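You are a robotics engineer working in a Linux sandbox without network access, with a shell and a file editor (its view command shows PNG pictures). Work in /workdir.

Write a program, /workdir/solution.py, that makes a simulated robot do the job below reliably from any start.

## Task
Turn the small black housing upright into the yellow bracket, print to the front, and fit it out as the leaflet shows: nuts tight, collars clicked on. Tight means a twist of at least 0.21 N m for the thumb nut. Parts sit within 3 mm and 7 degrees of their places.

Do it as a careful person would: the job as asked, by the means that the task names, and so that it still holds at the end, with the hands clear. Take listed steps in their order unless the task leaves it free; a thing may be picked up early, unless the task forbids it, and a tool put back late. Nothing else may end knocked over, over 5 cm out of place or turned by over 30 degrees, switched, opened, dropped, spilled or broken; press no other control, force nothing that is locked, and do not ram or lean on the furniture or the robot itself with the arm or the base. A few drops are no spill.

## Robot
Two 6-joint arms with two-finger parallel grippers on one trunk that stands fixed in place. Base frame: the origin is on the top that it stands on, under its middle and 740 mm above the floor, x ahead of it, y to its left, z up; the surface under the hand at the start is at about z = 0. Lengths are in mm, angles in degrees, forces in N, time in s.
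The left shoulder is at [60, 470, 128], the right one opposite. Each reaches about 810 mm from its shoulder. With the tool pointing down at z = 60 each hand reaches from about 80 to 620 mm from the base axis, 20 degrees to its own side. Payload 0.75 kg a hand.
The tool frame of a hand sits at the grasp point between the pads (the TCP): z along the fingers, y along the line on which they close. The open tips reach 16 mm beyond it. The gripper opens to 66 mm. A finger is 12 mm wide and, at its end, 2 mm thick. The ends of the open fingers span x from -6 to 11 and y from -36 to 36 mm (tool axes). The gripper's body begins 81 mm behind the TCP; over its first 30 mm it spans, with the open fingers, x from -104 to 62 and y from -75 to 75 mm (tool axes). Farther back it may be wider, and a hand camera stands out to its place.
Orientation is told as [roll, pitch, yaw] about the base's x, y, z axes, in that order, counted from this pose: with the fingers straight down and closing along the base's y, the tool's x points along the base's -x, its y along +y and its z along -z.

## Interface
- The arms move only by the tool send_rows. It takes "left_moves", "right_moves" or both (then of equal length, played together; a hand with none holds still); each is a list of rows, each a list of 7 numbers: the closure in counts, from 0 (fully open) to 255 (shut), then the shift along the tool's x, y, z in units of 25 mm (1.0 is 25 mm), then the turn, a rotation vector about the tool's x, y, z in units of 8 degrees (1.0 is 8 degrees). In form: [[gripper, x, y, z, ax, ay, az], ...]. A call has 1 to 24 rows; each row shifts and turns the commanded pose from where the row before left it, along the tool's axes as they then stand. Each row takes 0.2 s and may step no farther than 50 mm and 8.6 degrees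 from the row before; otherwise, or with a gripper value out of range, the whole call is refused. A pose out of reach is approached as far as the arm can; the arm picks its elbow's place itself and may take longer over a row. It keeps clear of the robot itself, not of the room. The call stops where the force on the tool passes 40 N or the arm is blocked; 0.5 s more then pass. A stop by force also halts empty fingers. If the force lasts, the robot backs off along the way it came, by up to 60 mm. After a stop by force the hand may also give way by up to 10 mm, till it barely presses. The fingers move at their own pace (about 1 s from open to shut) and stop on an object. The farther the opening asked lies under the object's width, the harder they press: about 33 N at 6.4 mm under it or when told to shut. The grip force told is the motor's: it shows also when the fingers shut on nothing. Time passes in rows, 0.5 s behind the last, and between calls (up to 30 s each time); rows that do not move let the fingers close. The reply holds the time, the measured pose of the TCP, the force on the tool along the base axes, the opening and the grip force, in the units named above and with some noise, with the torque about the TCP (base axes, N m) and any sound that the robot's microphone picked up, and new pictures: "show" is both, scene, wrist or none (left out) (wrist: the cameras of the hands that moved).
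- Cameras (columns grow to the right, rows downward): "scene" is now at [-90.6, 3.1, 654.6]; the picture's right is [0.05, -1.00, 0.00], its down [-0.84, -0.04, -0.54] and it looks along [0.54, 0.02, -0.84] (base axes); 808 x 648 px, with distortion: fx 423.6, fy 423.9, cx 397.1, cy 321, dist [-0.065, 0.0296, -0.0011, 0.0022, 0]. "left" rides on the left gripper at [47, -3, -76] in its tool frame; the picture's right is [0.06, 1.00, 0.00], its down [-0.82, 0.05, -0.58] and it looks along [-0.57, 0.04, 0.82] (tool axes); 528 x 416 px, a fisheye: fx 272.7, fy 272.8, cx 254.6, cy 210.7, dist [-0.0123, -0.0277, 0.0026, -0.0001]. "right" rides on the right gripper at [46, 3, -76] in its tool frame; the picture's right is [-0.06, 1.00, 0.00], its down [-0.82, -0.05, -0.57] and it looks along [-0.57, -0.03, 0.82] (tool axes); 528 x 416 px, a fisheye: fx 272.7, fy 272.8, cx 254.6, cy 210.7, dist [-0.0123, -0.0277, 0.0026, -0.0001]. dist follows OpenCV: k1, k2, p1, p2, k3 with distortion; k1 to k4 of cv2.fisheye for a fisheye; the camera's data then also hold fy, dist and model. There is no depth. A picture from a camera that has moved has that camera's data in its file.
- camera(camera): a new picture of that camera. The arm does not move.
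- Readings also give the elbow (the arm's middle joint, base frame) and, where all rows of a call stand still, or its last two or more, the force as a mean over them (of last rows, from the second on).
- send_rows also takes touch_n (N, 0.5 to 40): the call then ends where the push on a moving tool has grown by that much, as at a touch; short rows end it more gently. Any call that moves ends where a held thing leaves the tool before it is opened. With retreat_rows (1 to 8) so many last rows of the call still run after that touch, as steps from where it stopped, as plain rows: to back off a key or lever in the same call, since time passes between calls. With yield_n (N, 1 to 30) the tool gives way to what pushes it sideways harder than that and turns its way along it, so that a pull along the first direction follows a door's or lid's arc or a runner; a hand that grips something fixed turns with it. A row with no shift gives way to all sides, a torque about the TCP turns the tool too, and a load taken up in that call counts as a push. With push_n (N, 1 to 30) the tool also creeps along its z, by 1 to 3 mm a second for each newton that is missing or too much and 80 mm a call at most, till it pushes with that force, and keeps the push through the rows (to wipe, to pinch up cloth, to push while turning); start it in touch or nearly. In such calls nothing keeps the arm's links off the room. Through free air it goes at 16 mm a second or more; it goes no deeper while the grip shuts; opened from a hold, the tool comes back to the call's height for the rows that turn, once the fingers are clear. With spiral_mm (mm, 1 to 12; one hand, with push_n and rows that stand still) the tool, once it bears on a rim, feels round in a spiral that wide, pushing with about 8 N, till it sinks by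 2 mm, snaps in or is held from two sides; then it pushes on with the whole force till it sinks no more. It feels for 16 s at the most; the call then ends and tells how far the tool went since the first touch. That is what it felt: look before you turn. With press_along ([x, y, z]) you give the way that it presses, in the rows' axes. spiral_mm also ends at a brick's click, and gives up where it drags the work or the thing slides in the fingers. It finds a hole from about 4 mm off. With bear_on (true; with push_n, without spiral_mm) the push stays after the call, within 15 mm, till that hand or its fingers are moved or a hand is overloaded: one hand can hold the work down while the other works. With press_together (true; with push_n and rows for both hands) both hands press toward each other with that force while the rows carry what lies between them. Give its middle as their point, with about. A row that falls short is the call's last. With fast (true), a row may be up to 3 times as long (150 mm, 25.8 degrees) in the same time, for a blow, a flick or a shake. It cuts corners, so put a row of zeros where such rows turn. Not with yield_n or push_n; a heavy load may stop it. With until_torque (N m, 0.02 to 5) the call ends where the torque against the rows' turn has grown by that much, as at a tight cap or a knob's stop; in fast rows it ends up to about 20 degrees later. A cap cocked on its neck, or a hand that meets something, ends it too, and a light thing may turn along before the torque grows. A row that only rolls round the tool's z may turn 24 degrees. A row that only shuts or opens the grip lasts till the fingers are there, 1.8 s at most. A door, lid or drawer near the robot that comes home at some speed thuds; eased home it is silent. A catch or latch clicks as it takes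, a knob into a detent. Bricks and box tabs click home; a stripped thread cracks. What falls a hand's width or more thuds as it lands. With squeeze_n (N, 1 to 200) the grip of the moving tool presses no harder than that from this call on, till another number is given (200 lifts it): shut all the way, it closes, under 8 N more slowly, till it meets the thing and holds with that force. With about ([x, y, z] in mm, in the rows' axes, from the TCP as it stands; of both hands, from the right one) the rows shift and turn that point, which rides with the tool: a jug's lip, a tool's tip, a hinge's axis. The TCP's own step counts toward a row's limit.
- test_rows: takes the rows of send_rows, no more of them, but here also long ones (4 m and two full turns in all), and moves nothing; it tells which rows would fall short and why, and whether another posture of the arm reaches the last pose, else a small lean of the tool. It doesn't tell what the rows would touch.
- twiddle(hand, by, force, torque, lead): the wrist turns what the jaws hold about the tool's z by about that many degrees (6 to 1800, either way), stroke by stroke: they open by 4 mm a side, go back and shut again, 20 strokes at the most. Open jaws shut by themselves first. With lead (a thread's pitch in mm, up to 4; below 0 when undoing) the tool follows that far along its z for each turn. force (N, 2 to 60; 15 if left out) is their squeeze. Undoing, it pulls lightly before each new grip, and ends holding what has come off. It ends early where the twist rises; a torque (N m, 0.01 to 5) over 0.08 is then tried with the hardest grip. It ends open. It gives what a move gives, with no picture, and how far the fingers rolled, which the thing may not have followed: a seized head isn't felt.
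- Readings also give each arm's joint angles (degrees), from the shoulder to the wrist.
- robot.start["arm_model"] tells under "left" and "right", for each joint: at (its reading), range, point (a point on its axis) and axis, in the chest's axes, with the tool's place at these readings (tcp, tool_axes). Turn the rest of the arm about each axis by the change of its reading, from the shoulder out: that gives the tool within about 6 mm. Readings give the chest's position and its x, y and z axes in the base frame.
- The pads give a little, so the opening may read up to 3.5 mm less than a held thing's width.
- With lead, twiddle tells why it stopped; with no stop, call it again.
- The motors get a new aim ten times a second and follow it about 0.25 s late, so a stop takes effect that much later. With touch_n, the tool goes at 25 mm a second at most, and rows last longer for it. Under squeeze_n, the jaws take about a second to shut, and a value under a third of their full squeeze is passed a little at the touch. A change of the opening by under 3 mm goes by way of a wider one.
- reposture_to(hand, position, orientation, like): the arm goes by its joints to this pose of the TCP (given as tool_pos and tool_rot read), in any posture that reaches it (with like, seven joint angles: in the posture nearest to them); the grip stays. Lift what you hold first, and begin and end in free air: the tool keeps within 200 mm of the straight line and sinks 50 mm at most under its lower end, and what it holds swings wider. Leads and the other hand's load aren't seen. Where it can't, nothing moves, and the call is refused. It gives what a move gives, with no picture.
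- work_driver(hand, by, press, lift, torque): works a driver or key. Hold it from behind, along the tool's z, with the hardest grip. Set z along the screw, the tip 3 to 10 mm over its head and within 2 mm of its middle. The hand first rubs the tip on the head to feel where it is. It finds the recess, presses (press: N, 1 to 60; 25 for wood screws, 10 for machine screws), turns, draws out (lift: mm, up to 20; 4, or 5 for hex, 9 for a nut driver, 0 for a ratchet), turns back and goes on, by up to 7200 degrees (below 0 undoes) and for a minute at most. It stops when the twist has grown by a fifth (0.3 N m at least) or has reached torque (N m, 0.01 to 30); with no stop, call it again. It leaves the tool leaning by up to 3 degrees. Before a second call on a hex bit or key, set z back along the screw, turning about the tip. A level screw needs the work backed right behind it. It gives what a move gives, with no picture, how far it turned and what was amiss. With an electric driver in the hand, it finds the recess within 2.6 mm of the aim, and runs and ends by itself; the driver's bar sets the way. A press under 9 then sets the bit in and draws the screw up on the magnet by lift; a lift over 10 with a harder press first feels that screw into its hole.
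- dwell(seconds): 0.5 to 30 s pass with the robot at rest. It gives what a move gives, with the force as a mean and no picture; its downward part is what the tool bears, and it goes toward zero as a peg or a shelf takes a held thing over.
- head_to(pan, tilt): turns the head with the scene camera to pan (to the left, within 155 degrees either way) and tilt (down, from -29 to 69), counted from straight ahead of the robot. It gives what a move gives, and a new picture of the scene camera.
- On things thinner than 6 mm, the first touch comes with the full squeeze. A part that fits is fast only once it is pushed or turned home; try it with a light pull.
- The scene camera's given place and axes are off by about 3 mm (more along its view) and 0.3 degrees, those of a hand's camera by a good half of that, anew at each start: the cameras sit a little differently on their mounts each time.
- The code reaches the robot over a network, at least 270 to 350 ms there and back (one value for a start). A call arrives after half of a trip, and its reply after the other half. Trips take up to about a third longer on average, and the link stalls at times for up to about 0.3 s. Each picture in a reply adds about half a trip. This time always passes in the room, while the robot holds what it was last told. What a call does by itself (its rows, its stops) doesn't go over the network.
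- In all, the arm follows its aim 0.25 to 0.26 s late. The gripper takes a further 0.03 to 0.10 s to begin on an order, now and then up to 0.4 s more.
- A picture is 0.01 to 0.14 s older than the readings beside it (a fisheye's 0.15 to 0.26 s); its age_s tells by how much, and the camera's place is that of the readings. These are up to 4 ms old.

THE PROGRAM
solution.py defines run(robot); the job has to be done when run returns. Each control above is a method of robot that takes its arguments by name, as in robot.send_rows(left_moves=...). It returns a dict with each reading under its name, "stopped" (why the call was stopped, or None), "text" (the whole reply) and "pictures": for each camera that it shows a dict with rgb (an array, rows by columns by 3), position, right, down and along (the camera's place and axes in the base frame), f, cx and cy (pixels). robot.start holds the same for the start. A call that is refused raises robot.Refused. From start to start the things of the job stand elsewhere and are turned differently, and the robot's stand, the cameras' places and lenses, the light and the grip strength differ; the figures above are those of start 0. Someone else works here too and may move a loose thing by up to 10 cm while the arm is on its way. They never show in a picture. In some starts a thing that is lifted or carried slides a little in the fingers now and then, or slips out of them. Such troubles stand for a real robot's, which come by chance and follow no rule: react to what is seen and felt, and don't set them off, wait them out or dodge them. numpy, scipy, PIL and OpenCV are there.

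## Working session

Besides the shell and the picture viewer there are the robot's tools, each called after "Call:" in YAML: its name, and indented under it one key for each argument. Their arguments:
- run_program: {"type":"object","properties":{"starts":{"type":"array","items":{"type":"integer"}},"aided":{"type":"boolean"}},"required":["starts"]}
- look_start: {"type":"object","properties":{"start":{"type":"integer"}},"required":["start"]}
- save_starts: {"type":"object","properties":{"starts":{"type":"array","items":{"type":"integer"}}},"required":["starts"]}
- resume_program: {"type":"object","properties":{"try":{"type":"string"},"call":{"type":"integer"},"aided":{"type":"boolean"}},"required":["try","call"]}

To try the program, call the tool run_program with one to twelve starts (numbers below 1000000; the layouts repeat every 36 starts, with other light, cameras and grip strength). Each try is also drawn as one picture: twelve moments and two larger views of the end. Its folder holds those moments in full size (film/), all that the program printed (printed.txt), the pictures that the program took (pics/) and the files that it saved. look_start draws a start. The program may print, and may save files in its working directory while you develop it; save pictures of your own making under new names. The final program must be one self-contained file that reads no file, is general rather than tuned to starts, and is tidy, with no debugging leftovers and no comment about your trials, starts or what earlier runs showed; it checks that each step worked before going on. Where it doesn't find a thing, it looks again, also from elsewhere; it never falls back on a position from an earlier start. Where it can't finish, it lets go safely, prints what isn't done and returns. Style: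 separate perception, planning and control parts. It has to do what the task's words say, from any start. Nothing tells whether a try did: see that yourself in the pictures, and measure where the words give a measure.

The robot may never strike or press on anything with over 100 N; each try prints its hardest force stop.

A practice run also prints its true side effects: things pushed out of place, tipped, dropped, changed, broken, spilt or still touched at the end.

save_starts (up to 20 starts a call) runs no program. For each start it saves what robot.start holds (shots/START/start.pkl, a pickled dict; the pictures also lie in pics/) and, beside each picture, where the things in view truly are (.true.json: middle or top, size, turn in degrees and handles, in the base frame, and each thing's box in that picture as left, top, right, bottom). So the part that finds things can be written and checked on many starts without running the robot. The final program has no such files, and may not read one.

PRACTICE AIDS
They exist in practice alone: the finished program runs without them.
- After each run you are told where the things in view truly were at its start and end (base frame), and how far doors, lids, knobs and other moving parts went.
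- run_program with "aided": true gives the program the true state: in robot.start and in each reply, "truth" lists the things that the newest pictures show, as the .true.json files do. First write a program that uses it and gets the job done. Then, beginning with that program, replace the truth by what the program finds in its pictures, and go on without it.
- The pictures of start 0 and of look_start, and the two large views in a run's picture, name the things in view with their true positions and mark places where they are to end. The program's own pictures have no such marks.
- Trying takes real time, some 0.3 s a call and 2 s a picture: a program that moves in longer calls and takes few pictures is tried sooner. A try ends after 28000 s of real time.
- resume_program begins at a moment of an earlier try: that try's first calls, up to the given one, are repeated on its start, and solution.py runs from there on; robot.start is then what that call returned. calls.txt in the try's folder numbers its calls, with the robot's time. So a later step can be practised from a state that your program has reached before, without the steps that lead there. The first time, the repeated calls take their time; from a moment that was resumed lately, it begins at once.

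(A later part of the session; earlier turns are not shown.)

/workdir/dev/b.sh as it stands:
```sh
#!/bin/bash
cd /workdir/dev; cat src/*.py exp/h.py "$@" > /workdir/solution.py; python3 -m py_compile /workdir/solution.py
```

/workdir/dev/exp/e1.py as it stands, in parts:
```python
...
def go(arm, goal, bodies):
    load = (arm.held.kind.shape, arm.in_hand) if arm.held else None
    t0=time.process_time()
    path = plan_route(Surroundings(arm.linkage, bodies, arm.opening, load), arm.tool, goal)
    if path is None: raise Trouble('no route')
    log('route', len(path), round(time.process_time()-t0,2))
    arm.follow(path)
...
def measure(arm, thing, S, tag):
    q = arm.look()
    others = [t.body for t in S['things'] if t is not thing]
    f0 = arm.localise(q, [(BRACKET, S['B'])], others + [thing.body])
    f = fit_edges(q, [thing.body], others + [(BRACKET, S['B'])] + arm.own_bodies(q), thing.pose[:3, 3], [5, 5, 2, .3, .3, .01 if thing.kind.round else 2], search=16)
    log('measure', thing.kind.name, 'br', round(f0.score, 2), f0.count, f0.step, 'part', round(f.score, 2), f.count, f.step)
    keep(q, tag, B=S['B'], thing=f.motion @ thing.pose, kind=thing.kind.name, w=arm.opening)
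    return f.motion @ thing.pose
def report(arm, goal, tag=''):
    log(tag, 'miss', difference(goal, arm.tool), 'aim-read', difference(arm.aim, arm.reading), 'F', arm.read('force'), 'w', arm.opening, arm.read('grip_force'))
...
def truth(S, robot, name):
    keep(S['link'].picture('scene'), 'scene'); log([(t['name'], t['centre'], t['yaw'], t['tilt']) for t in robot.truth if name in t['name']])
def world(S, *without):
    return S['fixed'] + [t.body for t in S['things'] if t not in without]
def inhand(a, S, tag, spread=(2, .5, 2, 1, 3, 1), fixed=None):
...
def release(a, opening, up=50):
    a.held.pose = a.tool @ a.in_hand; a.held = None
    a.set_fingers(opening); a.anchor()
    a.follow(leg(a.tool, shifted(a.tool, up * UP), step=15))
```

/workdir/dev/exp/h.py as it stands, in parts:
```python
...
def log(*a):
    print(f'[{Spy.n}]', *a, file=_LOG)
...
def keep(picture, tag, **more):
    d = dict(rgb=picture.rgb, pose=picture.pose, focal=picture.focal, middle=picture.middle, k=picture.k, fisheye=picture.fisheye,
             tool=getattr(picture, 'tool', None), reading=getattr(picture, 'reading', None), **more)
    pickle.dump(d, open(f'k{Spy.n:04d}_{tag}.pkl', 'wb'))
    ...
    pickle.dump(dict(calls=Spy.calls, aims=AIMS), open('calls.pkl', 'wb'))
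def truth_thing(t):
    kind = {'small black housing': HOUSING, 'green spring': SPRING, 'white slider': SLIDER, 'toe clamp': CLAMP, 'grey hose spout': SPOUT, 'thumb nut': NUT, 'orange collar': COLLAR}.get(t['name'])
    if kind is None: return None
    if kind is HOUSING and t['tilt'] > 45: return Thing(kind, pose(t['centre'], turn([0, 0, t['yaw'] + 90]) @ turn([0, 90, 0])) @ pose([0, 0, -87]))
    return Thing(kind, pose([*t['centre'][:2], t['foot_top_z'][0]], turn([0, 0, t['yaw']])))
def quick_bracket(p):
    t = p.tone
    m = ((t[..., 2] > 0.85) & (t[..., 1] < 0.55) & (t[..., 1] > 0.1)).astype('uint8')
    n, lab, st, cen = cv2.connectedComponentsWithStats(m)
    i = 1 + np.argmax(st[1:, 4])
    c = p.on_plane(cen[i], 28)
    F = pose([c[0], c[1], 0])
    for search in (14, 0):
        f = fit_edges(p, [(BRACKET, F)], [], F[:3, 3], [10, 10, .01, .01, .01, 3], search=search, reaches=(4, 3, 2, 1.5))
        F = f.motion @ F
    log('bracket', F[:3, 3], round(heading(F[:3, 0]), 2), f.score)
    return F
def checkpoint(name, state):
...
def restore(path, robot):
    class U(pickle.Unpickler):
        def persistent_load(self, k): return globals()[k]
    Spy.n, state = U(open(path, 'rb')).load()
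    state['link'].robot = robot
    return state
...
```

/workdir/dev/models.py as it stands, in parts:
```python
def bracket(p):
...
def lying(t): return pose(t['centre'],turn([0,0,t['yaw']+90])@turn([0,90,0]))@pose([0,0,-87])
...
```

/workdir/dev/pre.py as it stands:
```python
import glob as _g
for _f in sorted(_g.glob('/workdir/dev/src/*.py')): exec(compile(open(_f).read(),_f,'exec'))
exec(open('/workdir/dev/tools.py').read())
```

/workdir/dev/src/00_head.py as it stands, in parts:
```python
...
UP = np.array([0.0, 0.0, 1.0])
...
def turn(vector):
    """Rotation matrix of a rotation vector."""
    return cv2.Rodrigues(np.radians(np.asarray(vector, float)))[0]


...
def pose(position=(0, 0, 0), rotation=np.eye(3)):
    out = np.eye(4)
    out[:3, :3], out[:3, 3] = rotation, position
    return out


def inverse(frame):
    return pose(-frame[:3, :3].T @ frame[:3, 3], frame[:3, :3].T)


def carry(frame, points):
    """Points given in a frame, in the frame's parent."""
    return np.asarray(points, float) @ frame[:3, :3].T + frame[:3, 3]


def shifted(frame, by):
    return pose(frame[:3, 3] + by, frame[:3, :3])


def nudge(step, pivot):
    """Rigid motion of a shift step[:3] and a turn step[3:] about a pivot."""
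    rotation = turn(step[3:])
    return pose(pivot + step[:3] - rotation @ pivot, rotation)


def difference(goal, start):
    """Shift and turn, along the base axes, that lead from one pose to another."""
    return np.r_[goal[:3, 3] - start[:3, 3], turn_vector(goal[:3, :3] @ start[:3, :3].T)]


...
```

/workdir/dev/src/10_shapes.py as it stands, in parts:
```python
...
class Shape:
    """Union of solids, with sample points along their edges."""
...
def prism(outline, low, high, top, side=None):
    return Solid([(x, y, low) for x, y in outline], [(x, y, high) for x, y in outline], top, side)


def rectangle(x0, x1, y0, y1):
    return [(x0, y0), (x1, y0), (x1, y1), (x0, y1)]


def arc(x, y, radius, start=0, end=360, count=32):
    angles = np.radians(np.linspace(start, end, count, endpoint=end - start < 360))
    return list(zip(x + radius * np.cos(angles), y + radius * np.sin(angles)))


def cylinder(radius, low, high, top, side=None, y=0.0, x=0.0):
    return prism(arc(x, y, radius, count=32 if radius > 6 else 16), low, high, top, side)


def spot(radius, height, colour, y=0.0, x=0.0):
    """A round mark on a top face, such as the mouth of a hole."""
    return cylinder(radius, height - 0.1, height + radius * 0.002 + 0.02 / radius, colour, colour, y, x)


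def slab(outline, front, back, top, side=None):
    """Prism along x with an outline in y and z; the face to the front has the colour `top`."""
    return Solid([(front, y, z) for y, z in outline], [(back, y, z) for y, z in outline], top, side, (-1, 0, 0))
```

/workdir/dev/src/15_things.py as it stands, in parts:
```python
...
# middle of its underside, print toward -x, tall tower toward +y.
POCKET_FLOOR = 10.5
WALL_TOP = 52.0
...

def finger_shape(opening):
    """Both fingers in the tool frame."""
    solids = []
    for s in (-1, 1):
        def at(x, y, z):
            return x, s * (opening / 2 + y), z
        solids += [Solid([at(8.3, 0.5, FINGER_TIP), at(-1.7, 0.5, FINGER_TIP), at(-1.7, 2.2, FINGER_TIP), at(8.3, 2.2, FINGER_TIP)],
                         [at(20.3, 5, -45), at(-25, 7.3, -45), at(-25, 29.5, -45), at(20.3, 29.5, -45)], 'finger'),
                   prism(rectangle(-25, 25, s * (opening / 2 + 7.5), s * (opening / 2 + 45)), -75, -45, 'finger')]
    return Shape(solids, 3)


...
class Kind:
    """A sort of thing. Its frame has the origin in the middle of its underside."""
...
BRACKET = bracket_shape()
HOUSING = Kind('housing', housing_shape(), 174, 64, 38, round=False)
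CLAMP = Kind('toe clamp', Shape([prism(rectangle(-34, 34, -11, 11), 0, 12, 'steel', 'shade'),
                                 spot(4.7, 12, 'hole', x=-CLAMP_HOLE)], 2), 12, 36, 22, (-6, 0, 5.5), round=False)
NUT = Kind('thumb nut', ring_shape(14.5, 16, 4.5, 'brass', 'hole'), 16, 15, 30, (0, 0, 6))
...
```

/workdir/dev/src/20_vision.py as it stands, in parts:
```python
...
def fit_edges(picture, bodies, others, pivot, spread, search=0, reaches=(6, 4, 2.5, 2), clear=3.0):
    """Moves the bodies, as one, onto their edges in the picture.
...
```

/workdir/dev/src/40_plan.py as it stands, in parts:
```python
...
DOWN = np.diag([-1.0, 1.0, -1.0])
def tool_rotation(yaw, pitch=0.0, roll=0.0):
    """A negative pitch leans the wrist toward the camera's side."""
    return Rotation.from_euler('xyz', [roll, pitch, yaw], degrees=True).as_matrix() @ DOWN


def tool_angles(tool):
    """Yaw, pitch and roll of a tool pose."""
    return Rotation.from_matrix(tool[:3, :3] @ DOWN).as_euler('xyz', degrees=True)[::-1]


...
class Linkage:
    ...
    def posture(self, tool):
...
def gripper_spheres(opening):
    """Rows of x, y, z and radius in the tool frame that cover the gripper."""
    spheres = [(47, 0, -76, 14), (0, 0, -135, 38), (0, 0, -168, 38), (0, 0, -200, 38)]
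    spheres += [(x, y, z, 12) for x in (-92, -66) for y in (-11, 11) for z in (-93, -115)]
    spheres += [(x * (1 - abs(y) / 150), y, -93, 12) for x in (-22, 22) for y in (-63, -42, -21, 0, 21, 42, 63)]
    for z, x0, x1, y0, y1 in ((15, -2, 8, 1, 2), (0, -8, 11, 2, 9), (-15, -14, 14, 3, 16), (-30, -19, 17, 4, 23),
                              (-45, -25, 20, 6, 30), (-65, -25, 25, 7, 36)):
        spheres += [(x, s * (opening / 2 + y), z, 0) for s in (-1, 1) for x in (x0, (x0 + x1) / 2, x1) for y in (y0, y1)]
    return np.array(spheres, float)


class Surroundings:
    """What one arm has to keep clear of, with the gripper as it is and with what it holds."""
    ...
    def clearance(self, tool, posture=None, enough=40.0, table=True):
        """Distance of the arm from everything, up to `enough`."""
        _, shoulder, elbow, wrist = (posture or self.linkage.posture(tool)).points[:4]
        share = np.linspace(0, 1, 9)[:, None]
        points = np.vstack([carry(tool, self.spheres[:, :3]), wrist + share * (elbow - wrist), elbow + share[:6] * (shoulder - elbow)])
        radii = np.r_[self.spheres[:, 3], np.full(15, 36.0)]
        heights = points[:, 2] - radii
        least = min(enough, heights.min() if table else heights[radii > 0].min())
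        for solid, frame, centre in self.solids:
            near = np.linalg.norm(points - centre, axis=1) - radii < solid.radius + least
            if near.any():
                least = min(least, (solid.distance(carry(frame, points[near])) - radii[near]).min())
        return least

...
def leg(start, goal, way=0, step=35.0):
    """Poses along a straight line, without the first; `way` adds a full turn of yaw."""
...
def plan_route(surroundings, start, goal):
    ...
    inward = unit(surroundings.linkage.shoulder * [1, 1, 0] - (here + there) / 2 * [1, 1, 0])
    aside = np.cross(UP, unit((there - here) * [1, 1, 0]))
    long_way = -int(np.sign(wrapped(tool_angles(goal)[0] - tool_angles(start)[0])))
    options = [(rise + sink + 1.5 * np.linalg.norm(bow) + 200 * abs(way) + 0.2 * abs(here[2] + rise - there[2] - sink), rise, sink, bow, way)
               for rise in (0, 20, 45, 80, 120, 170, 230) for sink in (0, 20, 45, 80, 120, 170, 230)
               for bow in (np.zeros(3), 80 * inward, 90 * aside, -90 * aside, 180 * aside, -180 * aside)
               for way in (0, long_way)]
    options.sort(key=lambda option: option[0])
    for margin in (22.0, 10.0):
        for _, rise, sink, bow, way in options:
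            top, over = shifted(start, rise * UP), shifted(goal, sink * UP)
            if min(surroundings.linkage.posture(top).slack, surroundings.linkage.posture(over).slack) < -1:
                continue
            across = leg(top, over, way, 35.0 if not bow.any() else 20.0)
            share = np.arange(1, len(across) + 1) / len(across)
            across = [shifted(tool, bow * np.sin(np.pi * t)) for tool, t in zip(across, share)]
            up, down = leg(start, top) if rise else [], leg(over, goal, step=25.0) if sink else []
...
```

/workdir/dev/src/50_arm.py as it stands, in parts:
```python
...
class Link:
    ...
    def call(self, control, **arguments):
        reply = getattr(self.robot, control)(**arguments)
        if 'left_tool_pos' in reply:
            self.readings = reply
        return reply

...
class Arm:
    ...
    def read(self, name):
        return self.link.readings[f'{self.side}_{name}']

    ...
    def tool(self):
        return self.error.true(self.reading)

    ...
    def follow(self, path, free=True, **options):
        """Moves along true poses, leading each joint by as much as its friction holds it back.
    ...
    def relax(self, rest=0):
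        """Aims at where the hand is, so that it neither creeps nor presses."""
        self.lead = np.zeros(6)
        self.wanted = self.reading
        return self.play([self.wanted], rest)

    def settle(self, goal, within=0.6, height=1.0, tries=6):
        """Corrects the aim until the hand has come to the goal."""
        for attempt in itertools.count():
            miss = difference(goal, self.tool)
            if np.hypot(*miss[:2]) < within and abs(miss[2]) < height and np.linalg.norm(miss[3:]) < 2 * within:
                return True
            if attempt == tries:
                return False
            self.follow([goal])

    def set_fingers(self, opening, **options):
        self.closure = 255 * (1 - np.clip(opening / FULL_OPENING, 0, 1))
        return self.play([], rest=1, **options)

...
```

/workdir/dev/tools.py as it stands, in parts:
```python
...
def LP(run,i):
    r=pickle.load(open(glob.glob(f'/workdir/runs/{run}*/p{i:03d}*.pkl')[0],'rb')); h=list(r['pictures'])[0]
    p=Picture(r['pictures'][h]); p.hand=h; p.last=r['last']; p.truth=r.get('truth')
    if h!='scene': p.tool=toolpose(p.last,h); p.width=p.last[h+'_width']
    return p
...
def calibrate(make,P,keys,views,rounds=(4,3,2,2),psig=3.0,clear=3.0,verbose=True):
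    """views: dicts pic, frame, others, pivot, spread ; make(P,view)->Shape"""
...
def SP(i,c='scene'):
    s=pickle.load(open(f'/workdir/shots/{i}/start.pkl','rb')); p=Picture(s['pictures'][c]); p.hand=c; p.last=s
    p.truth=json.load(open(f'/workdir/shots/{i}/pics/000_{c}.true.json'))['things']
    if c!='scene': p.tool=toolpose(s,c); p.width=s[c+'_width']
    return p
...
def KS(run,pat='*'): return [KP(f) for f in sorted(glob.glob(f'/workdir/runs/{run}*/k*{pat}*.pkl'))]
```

View /workdir/dev/v.jpg

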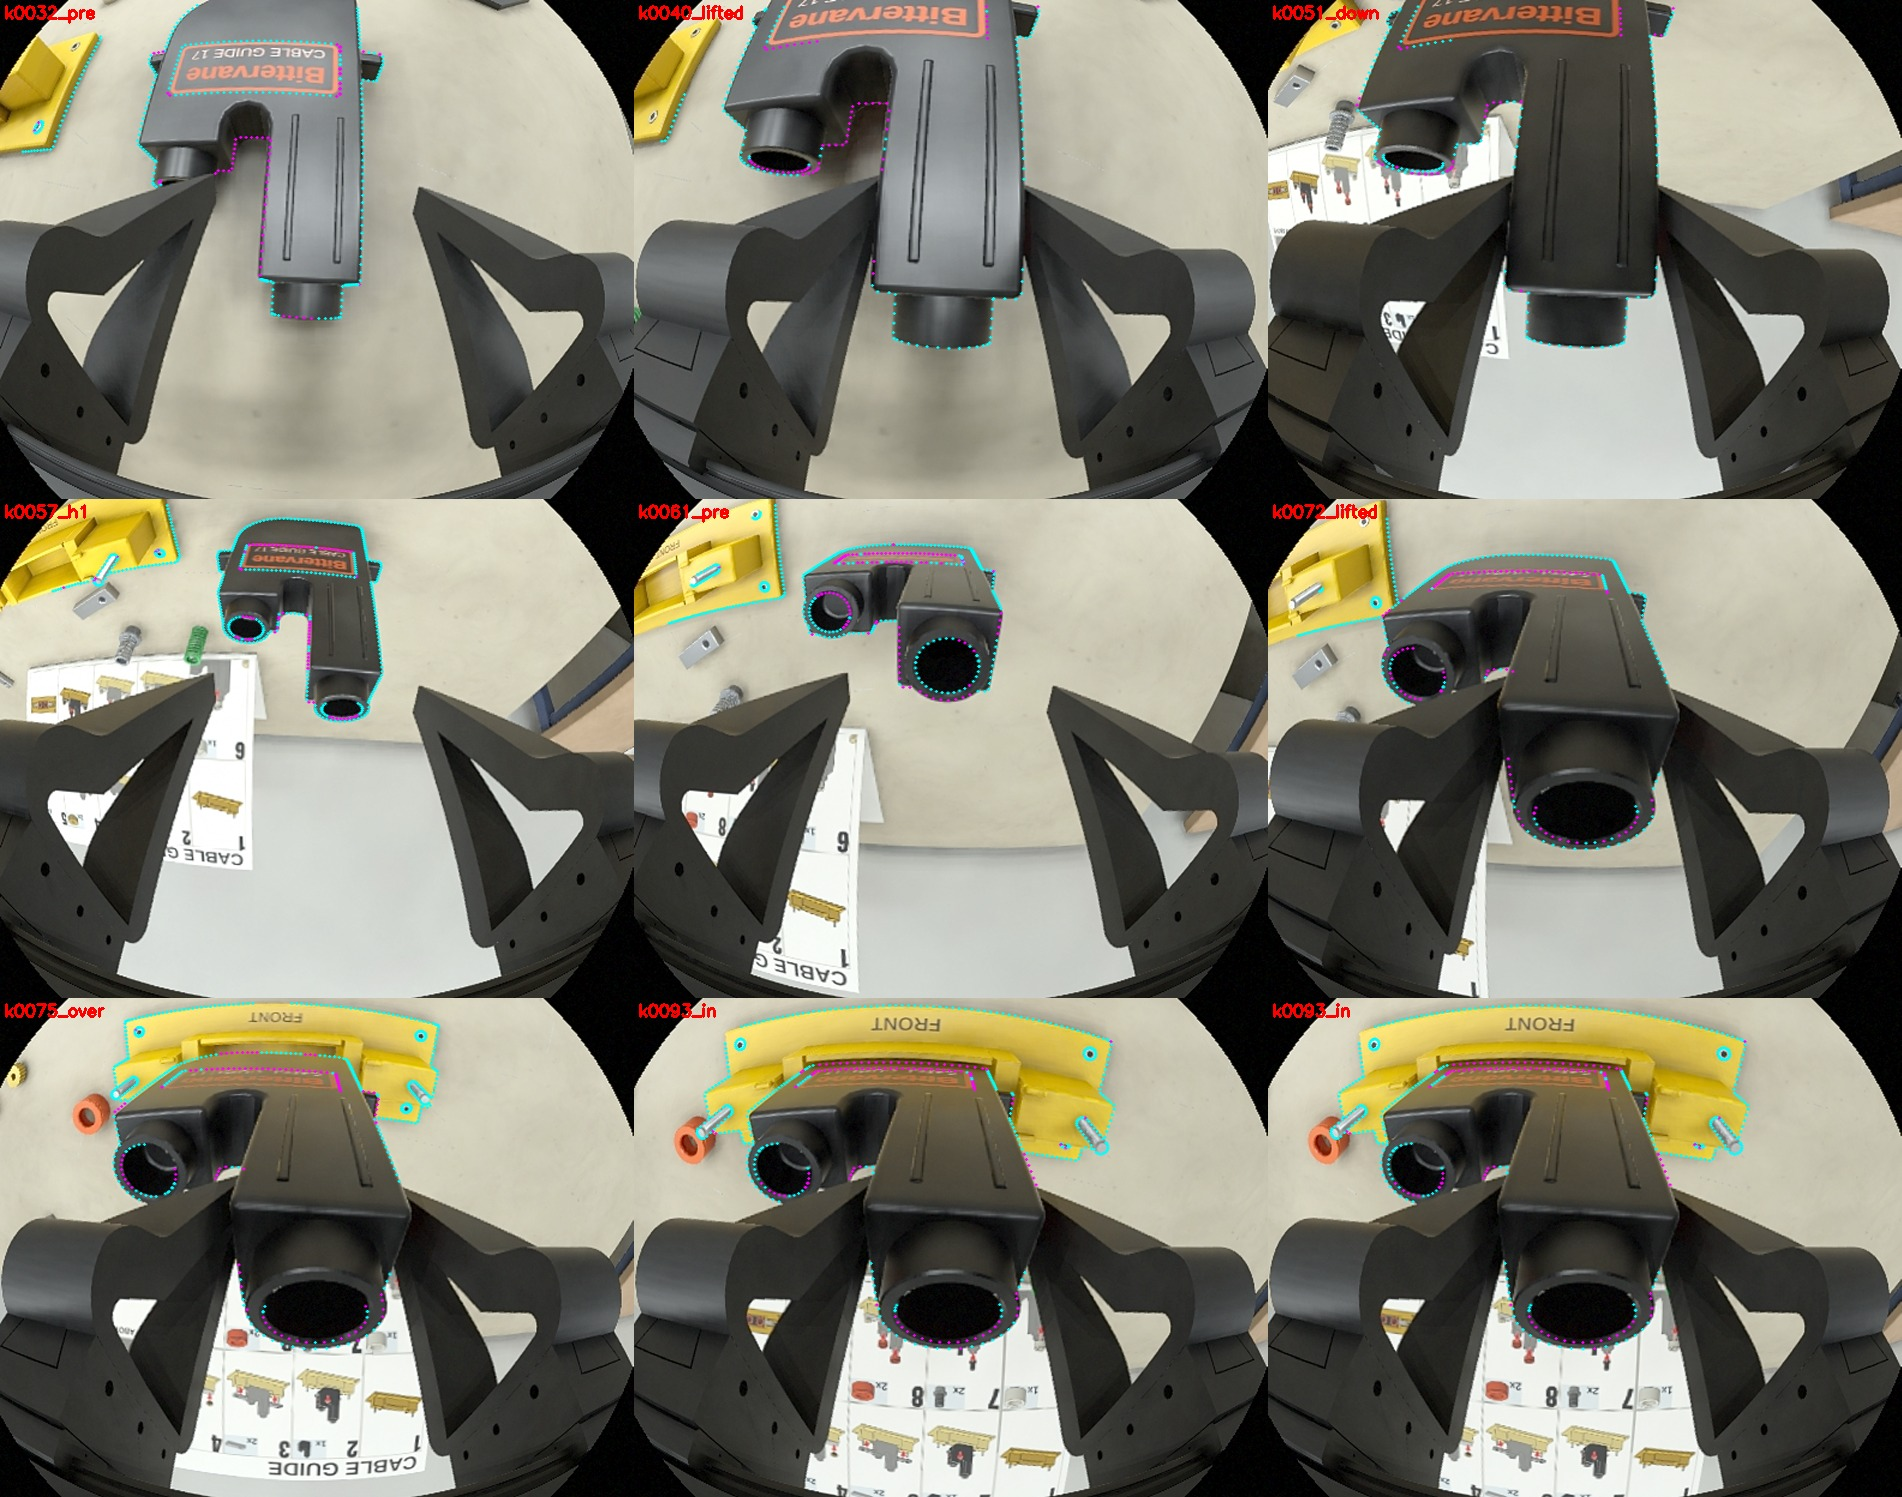

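```bash
cd /workdir/dev; cat > t8.py <<'E'
exec(open('pre.py').read()); exec(open('models.py').read())
def housing(p):
    w,t=p['w'],p['t']
    body=arc(w-p['r1'],p['r1'],p['r1'],270,360,5)+[(w,p['hs']),(-w,p['hs'])]+arc(-w+p['r2'],p['r2'],p['r2'],180,270,10)
    S=[slab(body,-t,t,'black','black'),slab(rectangle(p['ti'],w,p['hs'],p['h1']),-t,t,'black','black'),slab(rectangle(-w,-p['ti'],p['hs'],p['h2']),-t,t,'black','black'),
       cylinder(p['rb'],p['h1'],p['b1'],'black','black',y=p['y1']),cylinder(p['rb'],p['h2'],p['b2'],'black','black',y=-p['y1']),
       spot(p['rh'],p['b1'],'hole',p['y1']),spot(p['rh'],p['b2'],'hole',-p['y1']),
       slab(rectangle(-p['lw'],p['lw'],p['l0'],p['l1']),-p['lt'],p['lt'],'black','black'),
       slab(rectangle(p['fy0'],p['fy1'],p['fz0'],p['fz1']),-t-.01,-t+.1,'orange','orange')]
    for s,zs in((1,('z1','z2','z3')),(-1,('z1','z2'))):
        for z in zs: S.append(slab(rectangle(s*(w-1),s*(w+p['tt']),p[z]-p['th'],p[z]+p['th']),-p['tw'],p['tw'],'orange','orange'))
    return Shape(S,3)
P=dict(w=49.8,t=19,r1=6,r2=35,hs=82,ti=10.5,h1=160,h2=104,rb=15,b1=174,b2=118.3,y1=30.2,rh=11.5,lw=63.8,l0=40.2,l1=46.6,lt=9,fy0=-39.8,fy1=39,fz0=46.4,fz1=79.4,z1=63.2,z2=91.3,z3=142,th=6,tw=7.5,tt=1.6)
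V=[]
for p in KS('009_start0')+KS('007_start0','_h[12]'):
    if 'scene' in p.name or 'cal' in p.name: continue
    V.append(dict(pic=p,frame=p.thing,others=[(BRACKET,p.B),(finger_shape(p.w),p.tool)],pivot=carry(p.thing,[0,0,100]),spread=[2,2,2,1,1,1]))
for i in range(19,26):
    p=LP('005',i); t=[t for t in SP(24).truth if 'hous' in t['name']][0]; F=lying(t); o=[(finger_shape(p.width),p.tool)]
    f=fit_edges(p,[(HOUSING.shape,F)],o,p.tool[:3,3],[10,10,10,3,3,3],search=40,reaches=(10,6,4,2.5))
    if f.score>.55: V.append(dict(pic=p,frame=f.motion@F,others=o,pivot=carry(F,[0,0,100]),spread=[2,2,2,1,1,1]))
print(len(V))
P=calibrate(lambda P,v:housing(P),P,[k for k in P if k not in('b1',)],V,rounds=(5,4,3,2,2))
print([round(v['score'],2) for v in V]); print([v['step'] for v in V[7:11]])
# bracket
B=dict(W=49.6,L=134.4,T=10.5,sa=35.9,sb=120.2,pw=15.2,p0=65.8,p1=122.3,ph=58,sy=105.2,sh=87.5,ww=24,w0=51.5,w1=64.6,wh=52,wh2=51,wi=20,sr=3.7,scr=4.5,g0=12,g1=15,gy0=67,gy1=77,gh=63)
V=[dict(pic=p,frame=p.B,others=[(finger_shape(66),p.tool)],pivot=p.B[:3,3],spread=[2,2,2,1,1,1]) for p in KS('009_start0','cal')]
B=calibrate(lambda P,v:bracket(P),B,[k for k in B if k not in('sy','wi','w0')],V,rounds=(3,2,2))
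E
time python3 t8.py
```

```text
19
{'w': 49.45, 't': 18.64, 'r1': 5.39, 'r2': 34.95, 'hs': 84.38, 'ti': 10.74, 'h1': 159.76, 'h2': 104.15, 'rb': 15.39, 'b1': 174.0, 'b2': 118.42, 'y1': 30.16, 'rh': 11.43, 'lw': 63.5, 'l0': 39.78, 'l1': 47.32, 'lt': 8.45, 'fy0': -40.1, 'fy1': 38.93, 'fz0': 46.0, 'fz1': 78.84, 'z1': 63.01, 'z2': 90.98, 'z3': 141.94, 'th': 5.91, 'tw': 7.28, 'tt': 1.2}
sd {'w': 0.07, 't': 0.09, 'r1': 0.55, 'r2': 0.54, 'hs': 0.29, 'ti': 0.06, 'h1': 0.11, 'h2': 0.13, 'rb': 0.05, 'b2': 0.1, 'y1': 0.06, 'rh': 0.05, 'lw': 0.12, 'l0': 0.23, 'l1': 0.22, 'lt': 0.19, 'fy0': 0.13, 'fy1': 0.11, 'fz0': 0.16, 'fz1': 0.14, 'z1': 0.53, 'z2': 0.38, 'z3': 0.51, 'th': 0.26, 'tw': 0.79, 'tt': 0.43}
[np.float64(0.93), np.float64(0.88), np.float64(0.77), np.float64(0.92), np.float64(0.91), np.float64(0.86), np.float64(0.72), np.float64(0.79), np.float64(0.7), np.float64(0.71), np.float64(0.7), np.float64(0.92), np.float64(0.74), np.float64(0.9), np.float64(0.65), np.float64(0.83), np.float64(0.65), np.float64(0.74), np.float64(0.57)]
[array([-0.81,  0.08,  0.16,  0.16, -0.25, -0.19]), array([-0.27,  0.15, -0.08, -0.2 ,  0.1 ,  0.07]), array([-0.29,  0.14, -0.11, -0.23,  0.15,  0.16]), array([ 0.03,  0.33, -0.39, -0.19,  0.31, -0.11])]
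{'W': 49.63, 'L': 134.43, 'T': 9.97, 'sa': 35.74, 'sb': 119.93, 'pw': 15.32, 'p0': 66.83, 'p1': 122.01, 'ph': 57.92, 'sy': 105.2, 'sh': 87.42, 'ww': 23.13, 'w0': 51.5, 'w1': 64.87, 'wh': 50.71, 'wh2': 50.94, 'wi': 20.0, 'sr': 3.6, 'scr': 4.41, 'g0': 12.01, 'g1': 15.54, 'gy0': 67.56, 'gy1': 78.51, 'gh': 62.2}
sd {'W': 0.12, 'L': 0.22, 'T': 0.53, 'sa': 0.11, 'sb': 0.19, 'pw': 0.12, 'p0': 0.73, 'p1': 0.22, 'ph': 0.45, 'sh': 0.47, 'ww': 0.98, 'w1': 0.61, 'wh': 1.26, 'wh2': 1.2, 'sr': 0.06, 'scr': 0.07, 'g0': 3.0, 'g1': 0.51, 'gy0': 0.65, 'gy1': 0.73, 'gh': 0.82}
real	0m20.789s
user	0m18.347s
sys	0m0.507s
```

```bash
cd /workdir/dev; cat > t9.py <<'E'
exec(open('pre.py').read()); exec(open('exp/h.py').read().split("_LOG")[0]); 
src=open('exp/h.py').read(); exec(src[src.index('def truth_thing'):src.index('def quick_bracket')])
np.set_printoptions(precision=2)
for run in ('009_start0','007_start0'):
    sc=KS(run,'scene')[0]; things=[t for t in map(truth_thing,sc.truth) if t]
    V=KS(run,'cal')
    for p in V:
        f=fit_edges(p,[(BRACKET,p.B)],[(finger_shape(66),p.tool)],p.B[:3,3],[3,3,3,1,1,1]); p.pose=inverse(f.motion)@p.pose; p.tool=inverse(f.motion)@p.tool
    for t in things:
        F=shifted(t.pose,[-2.6,0,-2]); 
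        if t.kind is CLAMP: F=F@pose([0,0,0],turn([0,0,180]))
        for it in range(3):
            I=np.diag([.01,.01,.01,100,100,.1]); e=np.zeros(6); n=0
            for p in V:
                f=fit_edges(p,[(t.kind.shape,F)],[(BRACKET,p.B),(finger_shape(66),p.tool)],F[:3,3],[2,2,2,.01,.01,1],reaches=(4,2.5,2))
                if f.score>.5: I=I+f.information; e=e+f.evidence; n+=1
            F=nudge(np.linalg.solve(I,e),F[:3,3])@F
        print(t.kind.name,n,F[:3,3]-t.pose[:3,3],np.sqrt(np.diag(np.linalg.inv(I)))[:3],t.pose[:2,3])
E
python3 t9.py
```

```text
housing 7 [-2.4   0.21 -0.31] [0.12 0.28 0.23] [261.21 325.93]
spring 8 [-2.33 -0.46 -0.58] [0.12 0.08 0.12] [472. 182.]
slider 5 [-1.78  0.03 -1.78] [0.1  0.13 0.18] [194. 165.]
toe clamp 10 [-2.99 -0.59 -1.22] [0.06 0.05 0.09] [397.  63.]
hose spout 2 [-1.76  1.33  0.56] [0.21 0.61 0.45] [ 182. -120.]
toe clamp 4 [-9.09  5.97  4.06] [0.54 0.66 0.47] [ 527. -281.]
hose spout 10 [-2.24 -0.56 -1.86] [0.1  0.08 0.1 ] [464.  91.]
thumb nut 1 [-4.77 -5.3  -3.52] [2.04 5.96 2.53] [ 181. -223.]
collar 9 [-3.51  0.77 -1.21] [0.09 0.12 0.13] [ 346. -143.]
thumb nut 3 [-3.14 -0.91 -1.7 ] [0.24 0.94 0.51] [ 270. -254.]
collar 2 [-3.63 -0.8  -0.86] [0.24 1.55 0.63] [ 297. -338.]
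housing 8 [-2.98 -1.97  0.83] [0.12 0.26 0.22] [261.21 325.93]
spring 8 [-2.41 -0.58 -0.6 ] [0.12 0.08 0.13] [472. 182.]
slider 5 [-1.93 -0.09 -1.69] [0.1  0.14 0.18] [194. 165.]
toe clamp 10 [-2.96 -0.63 -1.35] [0.06 0.06 0.09] [397.  63.]
hose spout 2 [-2.15  0.9   0.2 ] [0.21 0.62 0.48] [ 182. -120.]
toe clamp 4 [-7.97  4.39  3.16] [0.53 0.66 0.46] [ 527. -281.]
hose spout 10 [-2.28 -0.63 -1.76] [0.1  0.08 0.1 ] [464.  91.]
thumb nut 1 [-1.82  2.7  -0.41] [2.02 6.05 2.6 ] [ 181. -223.]
collar 8 [-3.4   0.46 -1.4 ] [0.09 0.13 0.13] [ 346. -143.]
thumb nut 3 [-2.86 -1.69 -1.72] [0.26 1.03 0.54] [ 270. -254.]
collar 1 [ -4.28 -17.8   -7.32] [0.38 4.88 1.69] [ 297. -338.]
```

```bash
cd /workdir/dev; python3 - <<'E'
s=open('src/15_things.py').read()
a=s.index("POCKET_FLOOR = 10.5"); b=s.index("def finger_shape")
s=s[:a]+'''POCKET_FLOOR = 12.0
WALL_TOP = 53.0
PEDESTAL_TOP = 59.5
STUD_Y, STUD_TOP = 105.2, 89.0
TALL_MOUTH = np.array([0.0, 30.2, 174.0])
SHORT_MOUTH = np.array([0.0, -30.2, 118.4])
CLAMP_HOLE = 21.0
FINGER_TIP = 16.0
TIP = np.array([3.0, 0.0, FINGER_TIP])  # the middle between the finger tips, in the tool frame
FULL_OPENING = 66.0


def bracket_shape():
    solids = [prism(rectangle(-49.6, 49.6, -134.4, 134.4), 1.4, 11.7, 'yellow')]
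    for s in (-1, 1):
        solids += [prism(rectangle(-15.2, 15.2, s * 66, s * 122.1), 11.7, PEDESTAL_TOP, 'yellow'),
                   prism(rectangle(-23.7, 23.7, s * 51.5, s * 64.7), 11.7, WALL_TOP, 'yellow'),
                   prism(rectangle(s * 20, s * 23.7, -51.5, 51.5), 11.7, WALL_TOP - 0.5, 'yellow'),
                   cylinder(3.65, PEDESTAL_TOP, STUD_TOP, 'steel', 'steel', y=s * STUD_Y)]
        for t in (-1, 1):
            solids += [spot(4.5, 11.7, 'steel', s * 120.1, t * 35.8),
                       prism(rectangle(t * 12, t * 15.3, s * 67.3, s * 78), PEDESTAL_TOP, PEDESTAL_TOP + 4.5, 'yellow')]
    return Shape(solids, 4)


def housing_shape():
    wide, thick = 49.5, 18.7
    belly = arc(wide - 5.5, 5.5, 5.5, 270, 360, 4) + rectangle(-wide, wide, 0, 84.3)[2:] + arc(35 - wide, 35, 35, 180, 270, 9)
    solids = [slab(belly, -thick, thick, 'black'),
              slab(rectangle(10.7, wide, 84.3, 159.8), -thick, thick, 'black'),
              slab(rectangle(-wide, -10.7, 84.3, 104.1), -thick, thick, 'black'),
              slab(rectangle(-63.5, 63.5, 39.8, 47.3), -8.5, 8.5, 'black'),
              slab(rectangle(-40.1, 38.9, 46, 78.8), -thick - 0.02, 0.1 - thick, 'orange', 'orange')]
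    for _, y, z in (TALL_MOUTH, SHORT_MOUTH):
        solids += [cylinder(15.4, z - 14.3, z, 'black', y=y), spot(11.45, z, 'hole', y)]
    for s, z in ((1, 63), (1, 91), (1, 142), (-1, 63), (-1, 91)):
        solids.append(slab(rectangle(s * (wide - 1), s * (wide + 1.3), z - 6, z + 6), -7.3, 7.3, 'orange', 'orange'))
    return Shape(solids, 3)


'''+s[b:]
s=s.replace("HOUSING = Kind('housing', housing_shape(), 174, 64, 38, round=False)","HOUSING = Kind('housing', housing_shape(), 174, 64, 41.5, (0, 30.2, 128), round=False)")
s=s.replace("x=-CLAMP_HOLE)], 2), 12, 36, 22, (-6, 0, 5.5)","x=CLAMP_HOLE)], 2), 12, 36, 22, (12, 0, 5.5)")
open('src/15_things.py','w').write(s)
s=open('src/40_plan.py').read()
s=s.replace('''    return np.array(spheres, float)
''','''    spheres = np.array(spheres, float)
    spheres[:, 3] += np.clip((FINGER_TIP - spheres[:, 2]) / 25, 0.1, 4)  # the farther from the tips, the less is known
    return spheres
''').replace("for margin in (22.0, 10.0):","for margin in (20.0, 8.0):")
open('src/40_plan.py','w').write(s)
E
cat > src/45_choose.py <<'E'
def pointing(target, yaw, pitch, back=0.0):
    """The tool pose whose finger tips are `back` mm short of a target."""
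    rotation = tool_rotation(yaw, pitch)
    return pose(np.asarray(target) - rotation @ (TIP + [0, 0, back]), rotation)


@dataclass
class Transfer:
    side: str
    grasp: np.ndarray  # the tool's pose in the thing's frame
    goal: np.ndarray   # the thing's pose at the end
    effort: float


class Chooser:
    """Picks the arm and the grasp that take a thing from one pose to another."""

    def __init__(self, linkages, bodies, kind):
        self.kind = kind
        self.around = {(side, extra): Surroundings(linkage, bodies, min(FULL_OPENING, kind.width + extra))
                       for side, linkage in linkages.items() for extra in (8, 18)}
        self.known = {}

    def effort(self, side, tool, extra, lift):
        """How awkward it is to come down to a tool pose; infinite where it cannot be done."""
        key = (side, extra, lift, *np.round(tool[:3].ravel(), 1))
        if key not in self.known:
            self.known[key] = self._effort(self.around[side, extra], tool, lift)
        return self.known[key]

    @staticmethod
    def _effort(around, tool, lift):
        tools = [tool, shifted(tool, lift * UP)]
        postures = [around.linkage.posture(each) for each in tools]
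        slack = min(posture.slack for posture in postures)
        if slack < 4 or tool[2, 2] > -0.55:
            return np.inf
        clear = min(around.clearance(each, posture, 14, table=False) for each, posture in zip(tools, postures))
        if clear < 0:
            return np.inf
        *_, roll, bend, twist = np.abs(postures[0].joints)
        return 30 / (clear + 1) + 0.4 * max(0, 25 - slack) + 0.03 * roll + 0.02 * twist + 0.4 * max(0, 35 - bend)

    def best(self, start, goal, pitches, lift, sides=('left', 'right'), free_turn=False):
        """The easiest transfer; `pitches` gives each allowed pitch of the grasp its own effort."""
        upright = start[2, 2] > 0.9
        yaws = range(0, 360, 15) if self.kind.round and upright else (0, 180)
        spins = range(0, 360, 15) if self.kind.round or free_turn else (0,)
        best = None
        for side, (pitch, base), yaw in itertools.product(sides, pitches.items(), yaws):
            if best and base >= best.effort:
                continue
            grasp = pointing(self.kind.grip, yaw, pitch)
            effort = base + self.effort(side, start @ grasp, 18, 45)
            if effort < (best.effort if best else np.inf):
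                for end in (goal @ pose(rotation=turn(spin * UP)) for spin in spins):
                    total = effort + self.effort(side, end @ grasp, 8, lift)
                    if total < (best.effort if best else np.inf):
                        best = Transfer(side, grasp, end, total)
        return best


E
python3 - <<'E'
s=open('/workdir/dev/src/40_plan.py').read()
s=s.replace("least = min(enough, heights.min() if table else heights[radii > 0].min())","least = min(enough, heights.min() if table else heights[radii > 2].min())")
open('/workdir/dev/src/40_plan.py','w').write(s)
s=open('/workdir/dev/src/50_arm.py').read()
s=s.replace("            self.follow([goal])\n","            self.follow([goal], rest=1)\n")
s=s.replace('''    def set_fingers''','''    def steer(self, goal, point, within=0.4, tries=3):
        """Brings a point of the tool frame right over its place at the goal, by the wrist alone."""
        for _ in range(tries):
            tool = self.tool
            miss = (carry(goal, point) - carry(tool, point)) * [1, 1, 0]
            if np.linalg.norm(miss) < within:
                break
            wrist = carry(tool, [0, 0, -self.linkage.hand])
            lever = carry(tool, point) - wrist
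            miss[2] = -(miss @ lever) / lever[2]
            self.follow([nudge(np.r_[0, 0, 0, np.degrees(np.cross(lever, miss) / (lever @ lever))], wrist) @ tool], rest=1)

    def set_fingers''')
open('/workdir/dev/src/50_arm.py','w').write(s)
E
cat >> exp/e1.py <<'E'
def park(a, S): go(a, pose([300, 470 * (1 if a.side == 'left' else -1), 250], DOWN), world(S))
def choose(S, T, goal, pitches, lift, **k):
    t0 = time.process_time()
    c = Chooser({s: a.linkage for s, a in S['arms'].items()}, world(S, T), T.kind).best(T.pose, goal, pitches, lift, **k)
    log('choose', T.kind.name, c and (c.side, tool_angles(T.pose @ c.grasp), tool_angles(c.goal @ c.grasp), round(c.effort, 1)), round(time.process_time() - t0, 2))
    return c
def pick(a, S, T, grasp, back=40, squeeze=200):
    a.closure = 255 * (1 - min(66, T.kind.width + 20) / 66)
    go(a, shifted(T.pose @ grasp, back * UP), world(S)); a.relax(1)
    T.pose = measure(a, T, S, 'pre')
    g = T.pose @ grasp
    a.follow(leg(a.tool, shifted(g, 10 * UP), step=20), rest=1); log('near', difference(shifted(g, 10 * UP), a.tool))
    a.follow([shifted(g, 3 * UP)], rest=1); log('near', difference(shifted(g, 3 * UP), a.tool))
    a.follow([g]); log('near', difference(g, a.tool))
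    a.relax(); keep(a.look(), 'between', B=S['B'], thing=T.pose, kind=T.kind.name, w=a.opening)
    a.set_fingers(0, squeeze_n=squeeze); report(a, g, 'closed')
    a.held = T; a.in_hand = inverse(a.tool) @ T.pose
    a.follow(leg(a.tool, shifted(g, 25 * UP), step=12)); a.relax(); inhand(a, S, 'lifted')
def hover(a, S, goal, lift, point=(0, 0, 0)):
    T = a.held; H = [t for t in S['things'] if t.kind is HOUSING][0]
    fixed = [(BRACKET, S['B']), H.body]
    go(a, shifted(goal, (lift + 12) * UP) @ inverse(a.in_hand), world(S, T)); a.relax(1); inhand(a, S, 'over', fixed=fixed)
    for z, look in ((5, 0), (0, 1)):
        g = shifted(goal, (lift + z) * UP) @ inverse(a.in_hand)
        a.follow([g], rest=1); log('hover', difference(g, a.tool))
    a.relax(); inhand(a, S, 'over2', fixed=fixed)
    g = shifted(goal, (lift - 2) * UP) @ inverse(a.in_hand)
    a.follow([g], rest=1); log('hover', difference(g, a.tool))
    p = carry(a.in_hand, point)
    for i in range(3):
        a.steer(g, p, tries=1); log('steer', carry(g, p) - carry(a.tool, p))
    return fixed
def where(a, goal, tag):
    log(tag, 'part-goal', difference(a.tool @ a.in_hand, goal), 'F', a.read('force'), 'T', a.read('torque'), 'w', a.opening)
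def near(S, kind, p): return min((t for t in S['things'] if t.kind is kind), key=lambda t: np.linalg.norm(t.pose[:2, 3] - p))
E
cat > exp/x4.py <<'E'
def experiment(robot):
    S = restore('/workdir/runs/009_start0/cp_housing.pkl', robot)
    S['B'] = shifted(S['B'], -1.5 * UP); B = S['B']
    H = near(S, HOUSING, [0, 0]); H.pose = shifted(B, 12 * UP)
    for t in S['things']:
        if t is not H: t.pose = shifted(t.pose, [-2.5, 0, -1.5])
    for sg, p in ((1, [397, 63]), (-1, [527, -281])):
        T = near(S, CLAMP, p)
        goal = B @ pose([0, sg * (STUD_Y - CLAMP_HOLE), PEDESTAL_TOP], turn([0, 0, sg * 90]))
        c = choose(S, T, goal, {0: 0, 15: 1, -15: 1, 25: 3, -25: 3, -35: 5}, 45); a = S['arms'][c.side]
        pick(a, S, T, c.grasp)
        fixed = hover(a, S, goal, 36, (CLAMP_HOLE, 0, 0))
        checkpoint(f'clamp{sg}', S)
        g = goal @ inverse(a.in_hand)
        for z in (27, 20, 10, 2, -5):
            a.follow([shifted(g, z * UP)], free=False); where(a, goal, f'z{z}')
        a.relax(); inhand(a, S, 'in', fixed=fixed)
        release(a, 32, 40); park(a, S); truth(S, robot, 'clamp')
    checkpoint('clamps', S)
    T = near(S, NUT, [270, -254]); goal = B @ pose([0, -STUD_Y, STUD_TOP])
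    c = choose(S, T, goal, {0: 0}, 25); a = S['arms'][c.side]
    pick(a, S, T, c.grasp)
    fixed = hover(a, S, c.goal, 7)
    checkpoint('nut', S)
    g = c.goal @ inverse(a.in_hand)
    for z in (0, -4, -8, -14):
        a.follow([shifted(g, z * UP)], free=False); where(a, c.goal, f'z{z}')
    inhand(a, S, 'in', fixed=fixed)
    checkpoint('nuton', S)
    for i in range(2):
        r = S['link'].call('twiddle', hand=a.side, by=360, force=15, torque=0.3, lead=1.25); where(a, c.goal, 'twiddled'); log(r['t'])
        keep(a.look(), 'tw'); truth(S, robot, 'nut')
E
./b.sh exp/e1.py exp/x4.py
```

```text
(no output)
```

Call:
resume_program:
  try: "009_start0"
  call: 96
  aided: true

```text
start 0: the program ran to its end; ended at 141 s after 0 calls; force stops 0; side effects: none; picture: runs/010_start0/film.png
truly, at the start (base frame, mm): small black housing middle [348.0, 332.0, 19.0], turned -86.0 degrees; green spring middle [472.0, 182.0, 23.0], turned 52.0 degrees; white slider middle [194.0, 165.0, 7.0], turned -53.0 degrees; toe clamp middle [397.0, 63.0, 6.0], turned 110.0 degrees; grey hose spout middle [182.0, -120.0, 25.0], turned -46.0 degrees; toe clamp middle [527.0, -281.0, 6.0], turned 19.0 degrees; grey hose spout middle [464.0, 91.0, 25.0], turned 99.0 degrees; thumb nut middle [181.0, -223.0, 8.0], turned 100.0 degrees; orange collar middle [346.0, -143.0, 10.0], turned -87.0 degrees; thumb nut middle [270.0, -254.0, 8.0], turned 48.0 degrees; orange collar middle [297.0, -338.0, 10.0], turned -133.0 degrees; leaflet middle [611.0, 41.0, 133.0], turned -89.0 degrees
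truly, at the end (base frame, mm): small black housing middle [306.0, 50.0, 99.0], turned -90.0 degrees; green spring middle [472.0, 182.0, 23.0], turned 52.0 degrees; white slider middle [194.0, 165.0, 7.0], turned -53.0 degrees; toe clamp middle [397.0, 63.0, 6.0], turned 110.0 degrees; grey hose spout middle [182.0, -120.0, 25.0], turned -46.0 degrees; toe clamp middle [527.0, -281.0, 6.0], turned 19.0 degrees; grey hose spout middle [464.0, 91.0, 25.0], turned 99.0 degrees; thumb nut middle [181.0, -223.0, 8.0], turned 100.0 degrees; orange collar middle [346.0, -143.0, 10.0], turned -87.0 degrees; thumb nut middle [270.0, -254.0, 8.0], turned 48.0 degrees; orange collar middle [297.0, -338.0, 10.0], turned -133.0 degrees; leaflet middle [611.0, 41.0, 133.0], turned -89.0 degrees
Traceback (most recent call last):
  File "solution.py", line 1017, in run
    try: experiment(Spy(robot))
         ~~~~~~~~~~^^^^^^^^^^^^
  File "solution.py", line 1145, in experiment
    c = choose(S, T, goal, {0: 0, 15: 1, -15: 1, 25: 3, -25: 3, -35: 5}, 45); a = S['arms'][c.side]
                                                                                            ^^^^^^
AttributeError: 'NoneType' object has no attribute 'side'
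```

```bash
cd /workdir/runs/; ls -t | head -2; cat 010*/log.txt
```

```text
010_start0
009_start0
[96] choose toe clamp None 0.11
[96] Traceback (most recent call last):
  File "solution.py", line 1017, in run
    try: experiment(Spy(robot))
         ~~~~~~~~~~^^^^^^^^^^^^
  File "solution.py", line 1145, in experiment
    c = choose(S, T, goal, {0: 0, 15: 1, -15: 1, 25: 3, -25: 3, -35: 5}, 45); a = S['arms'][c.side]
                                                                                            ^^^^^^
AttributeError: 'NoneType' object has no attribute 'side'
```

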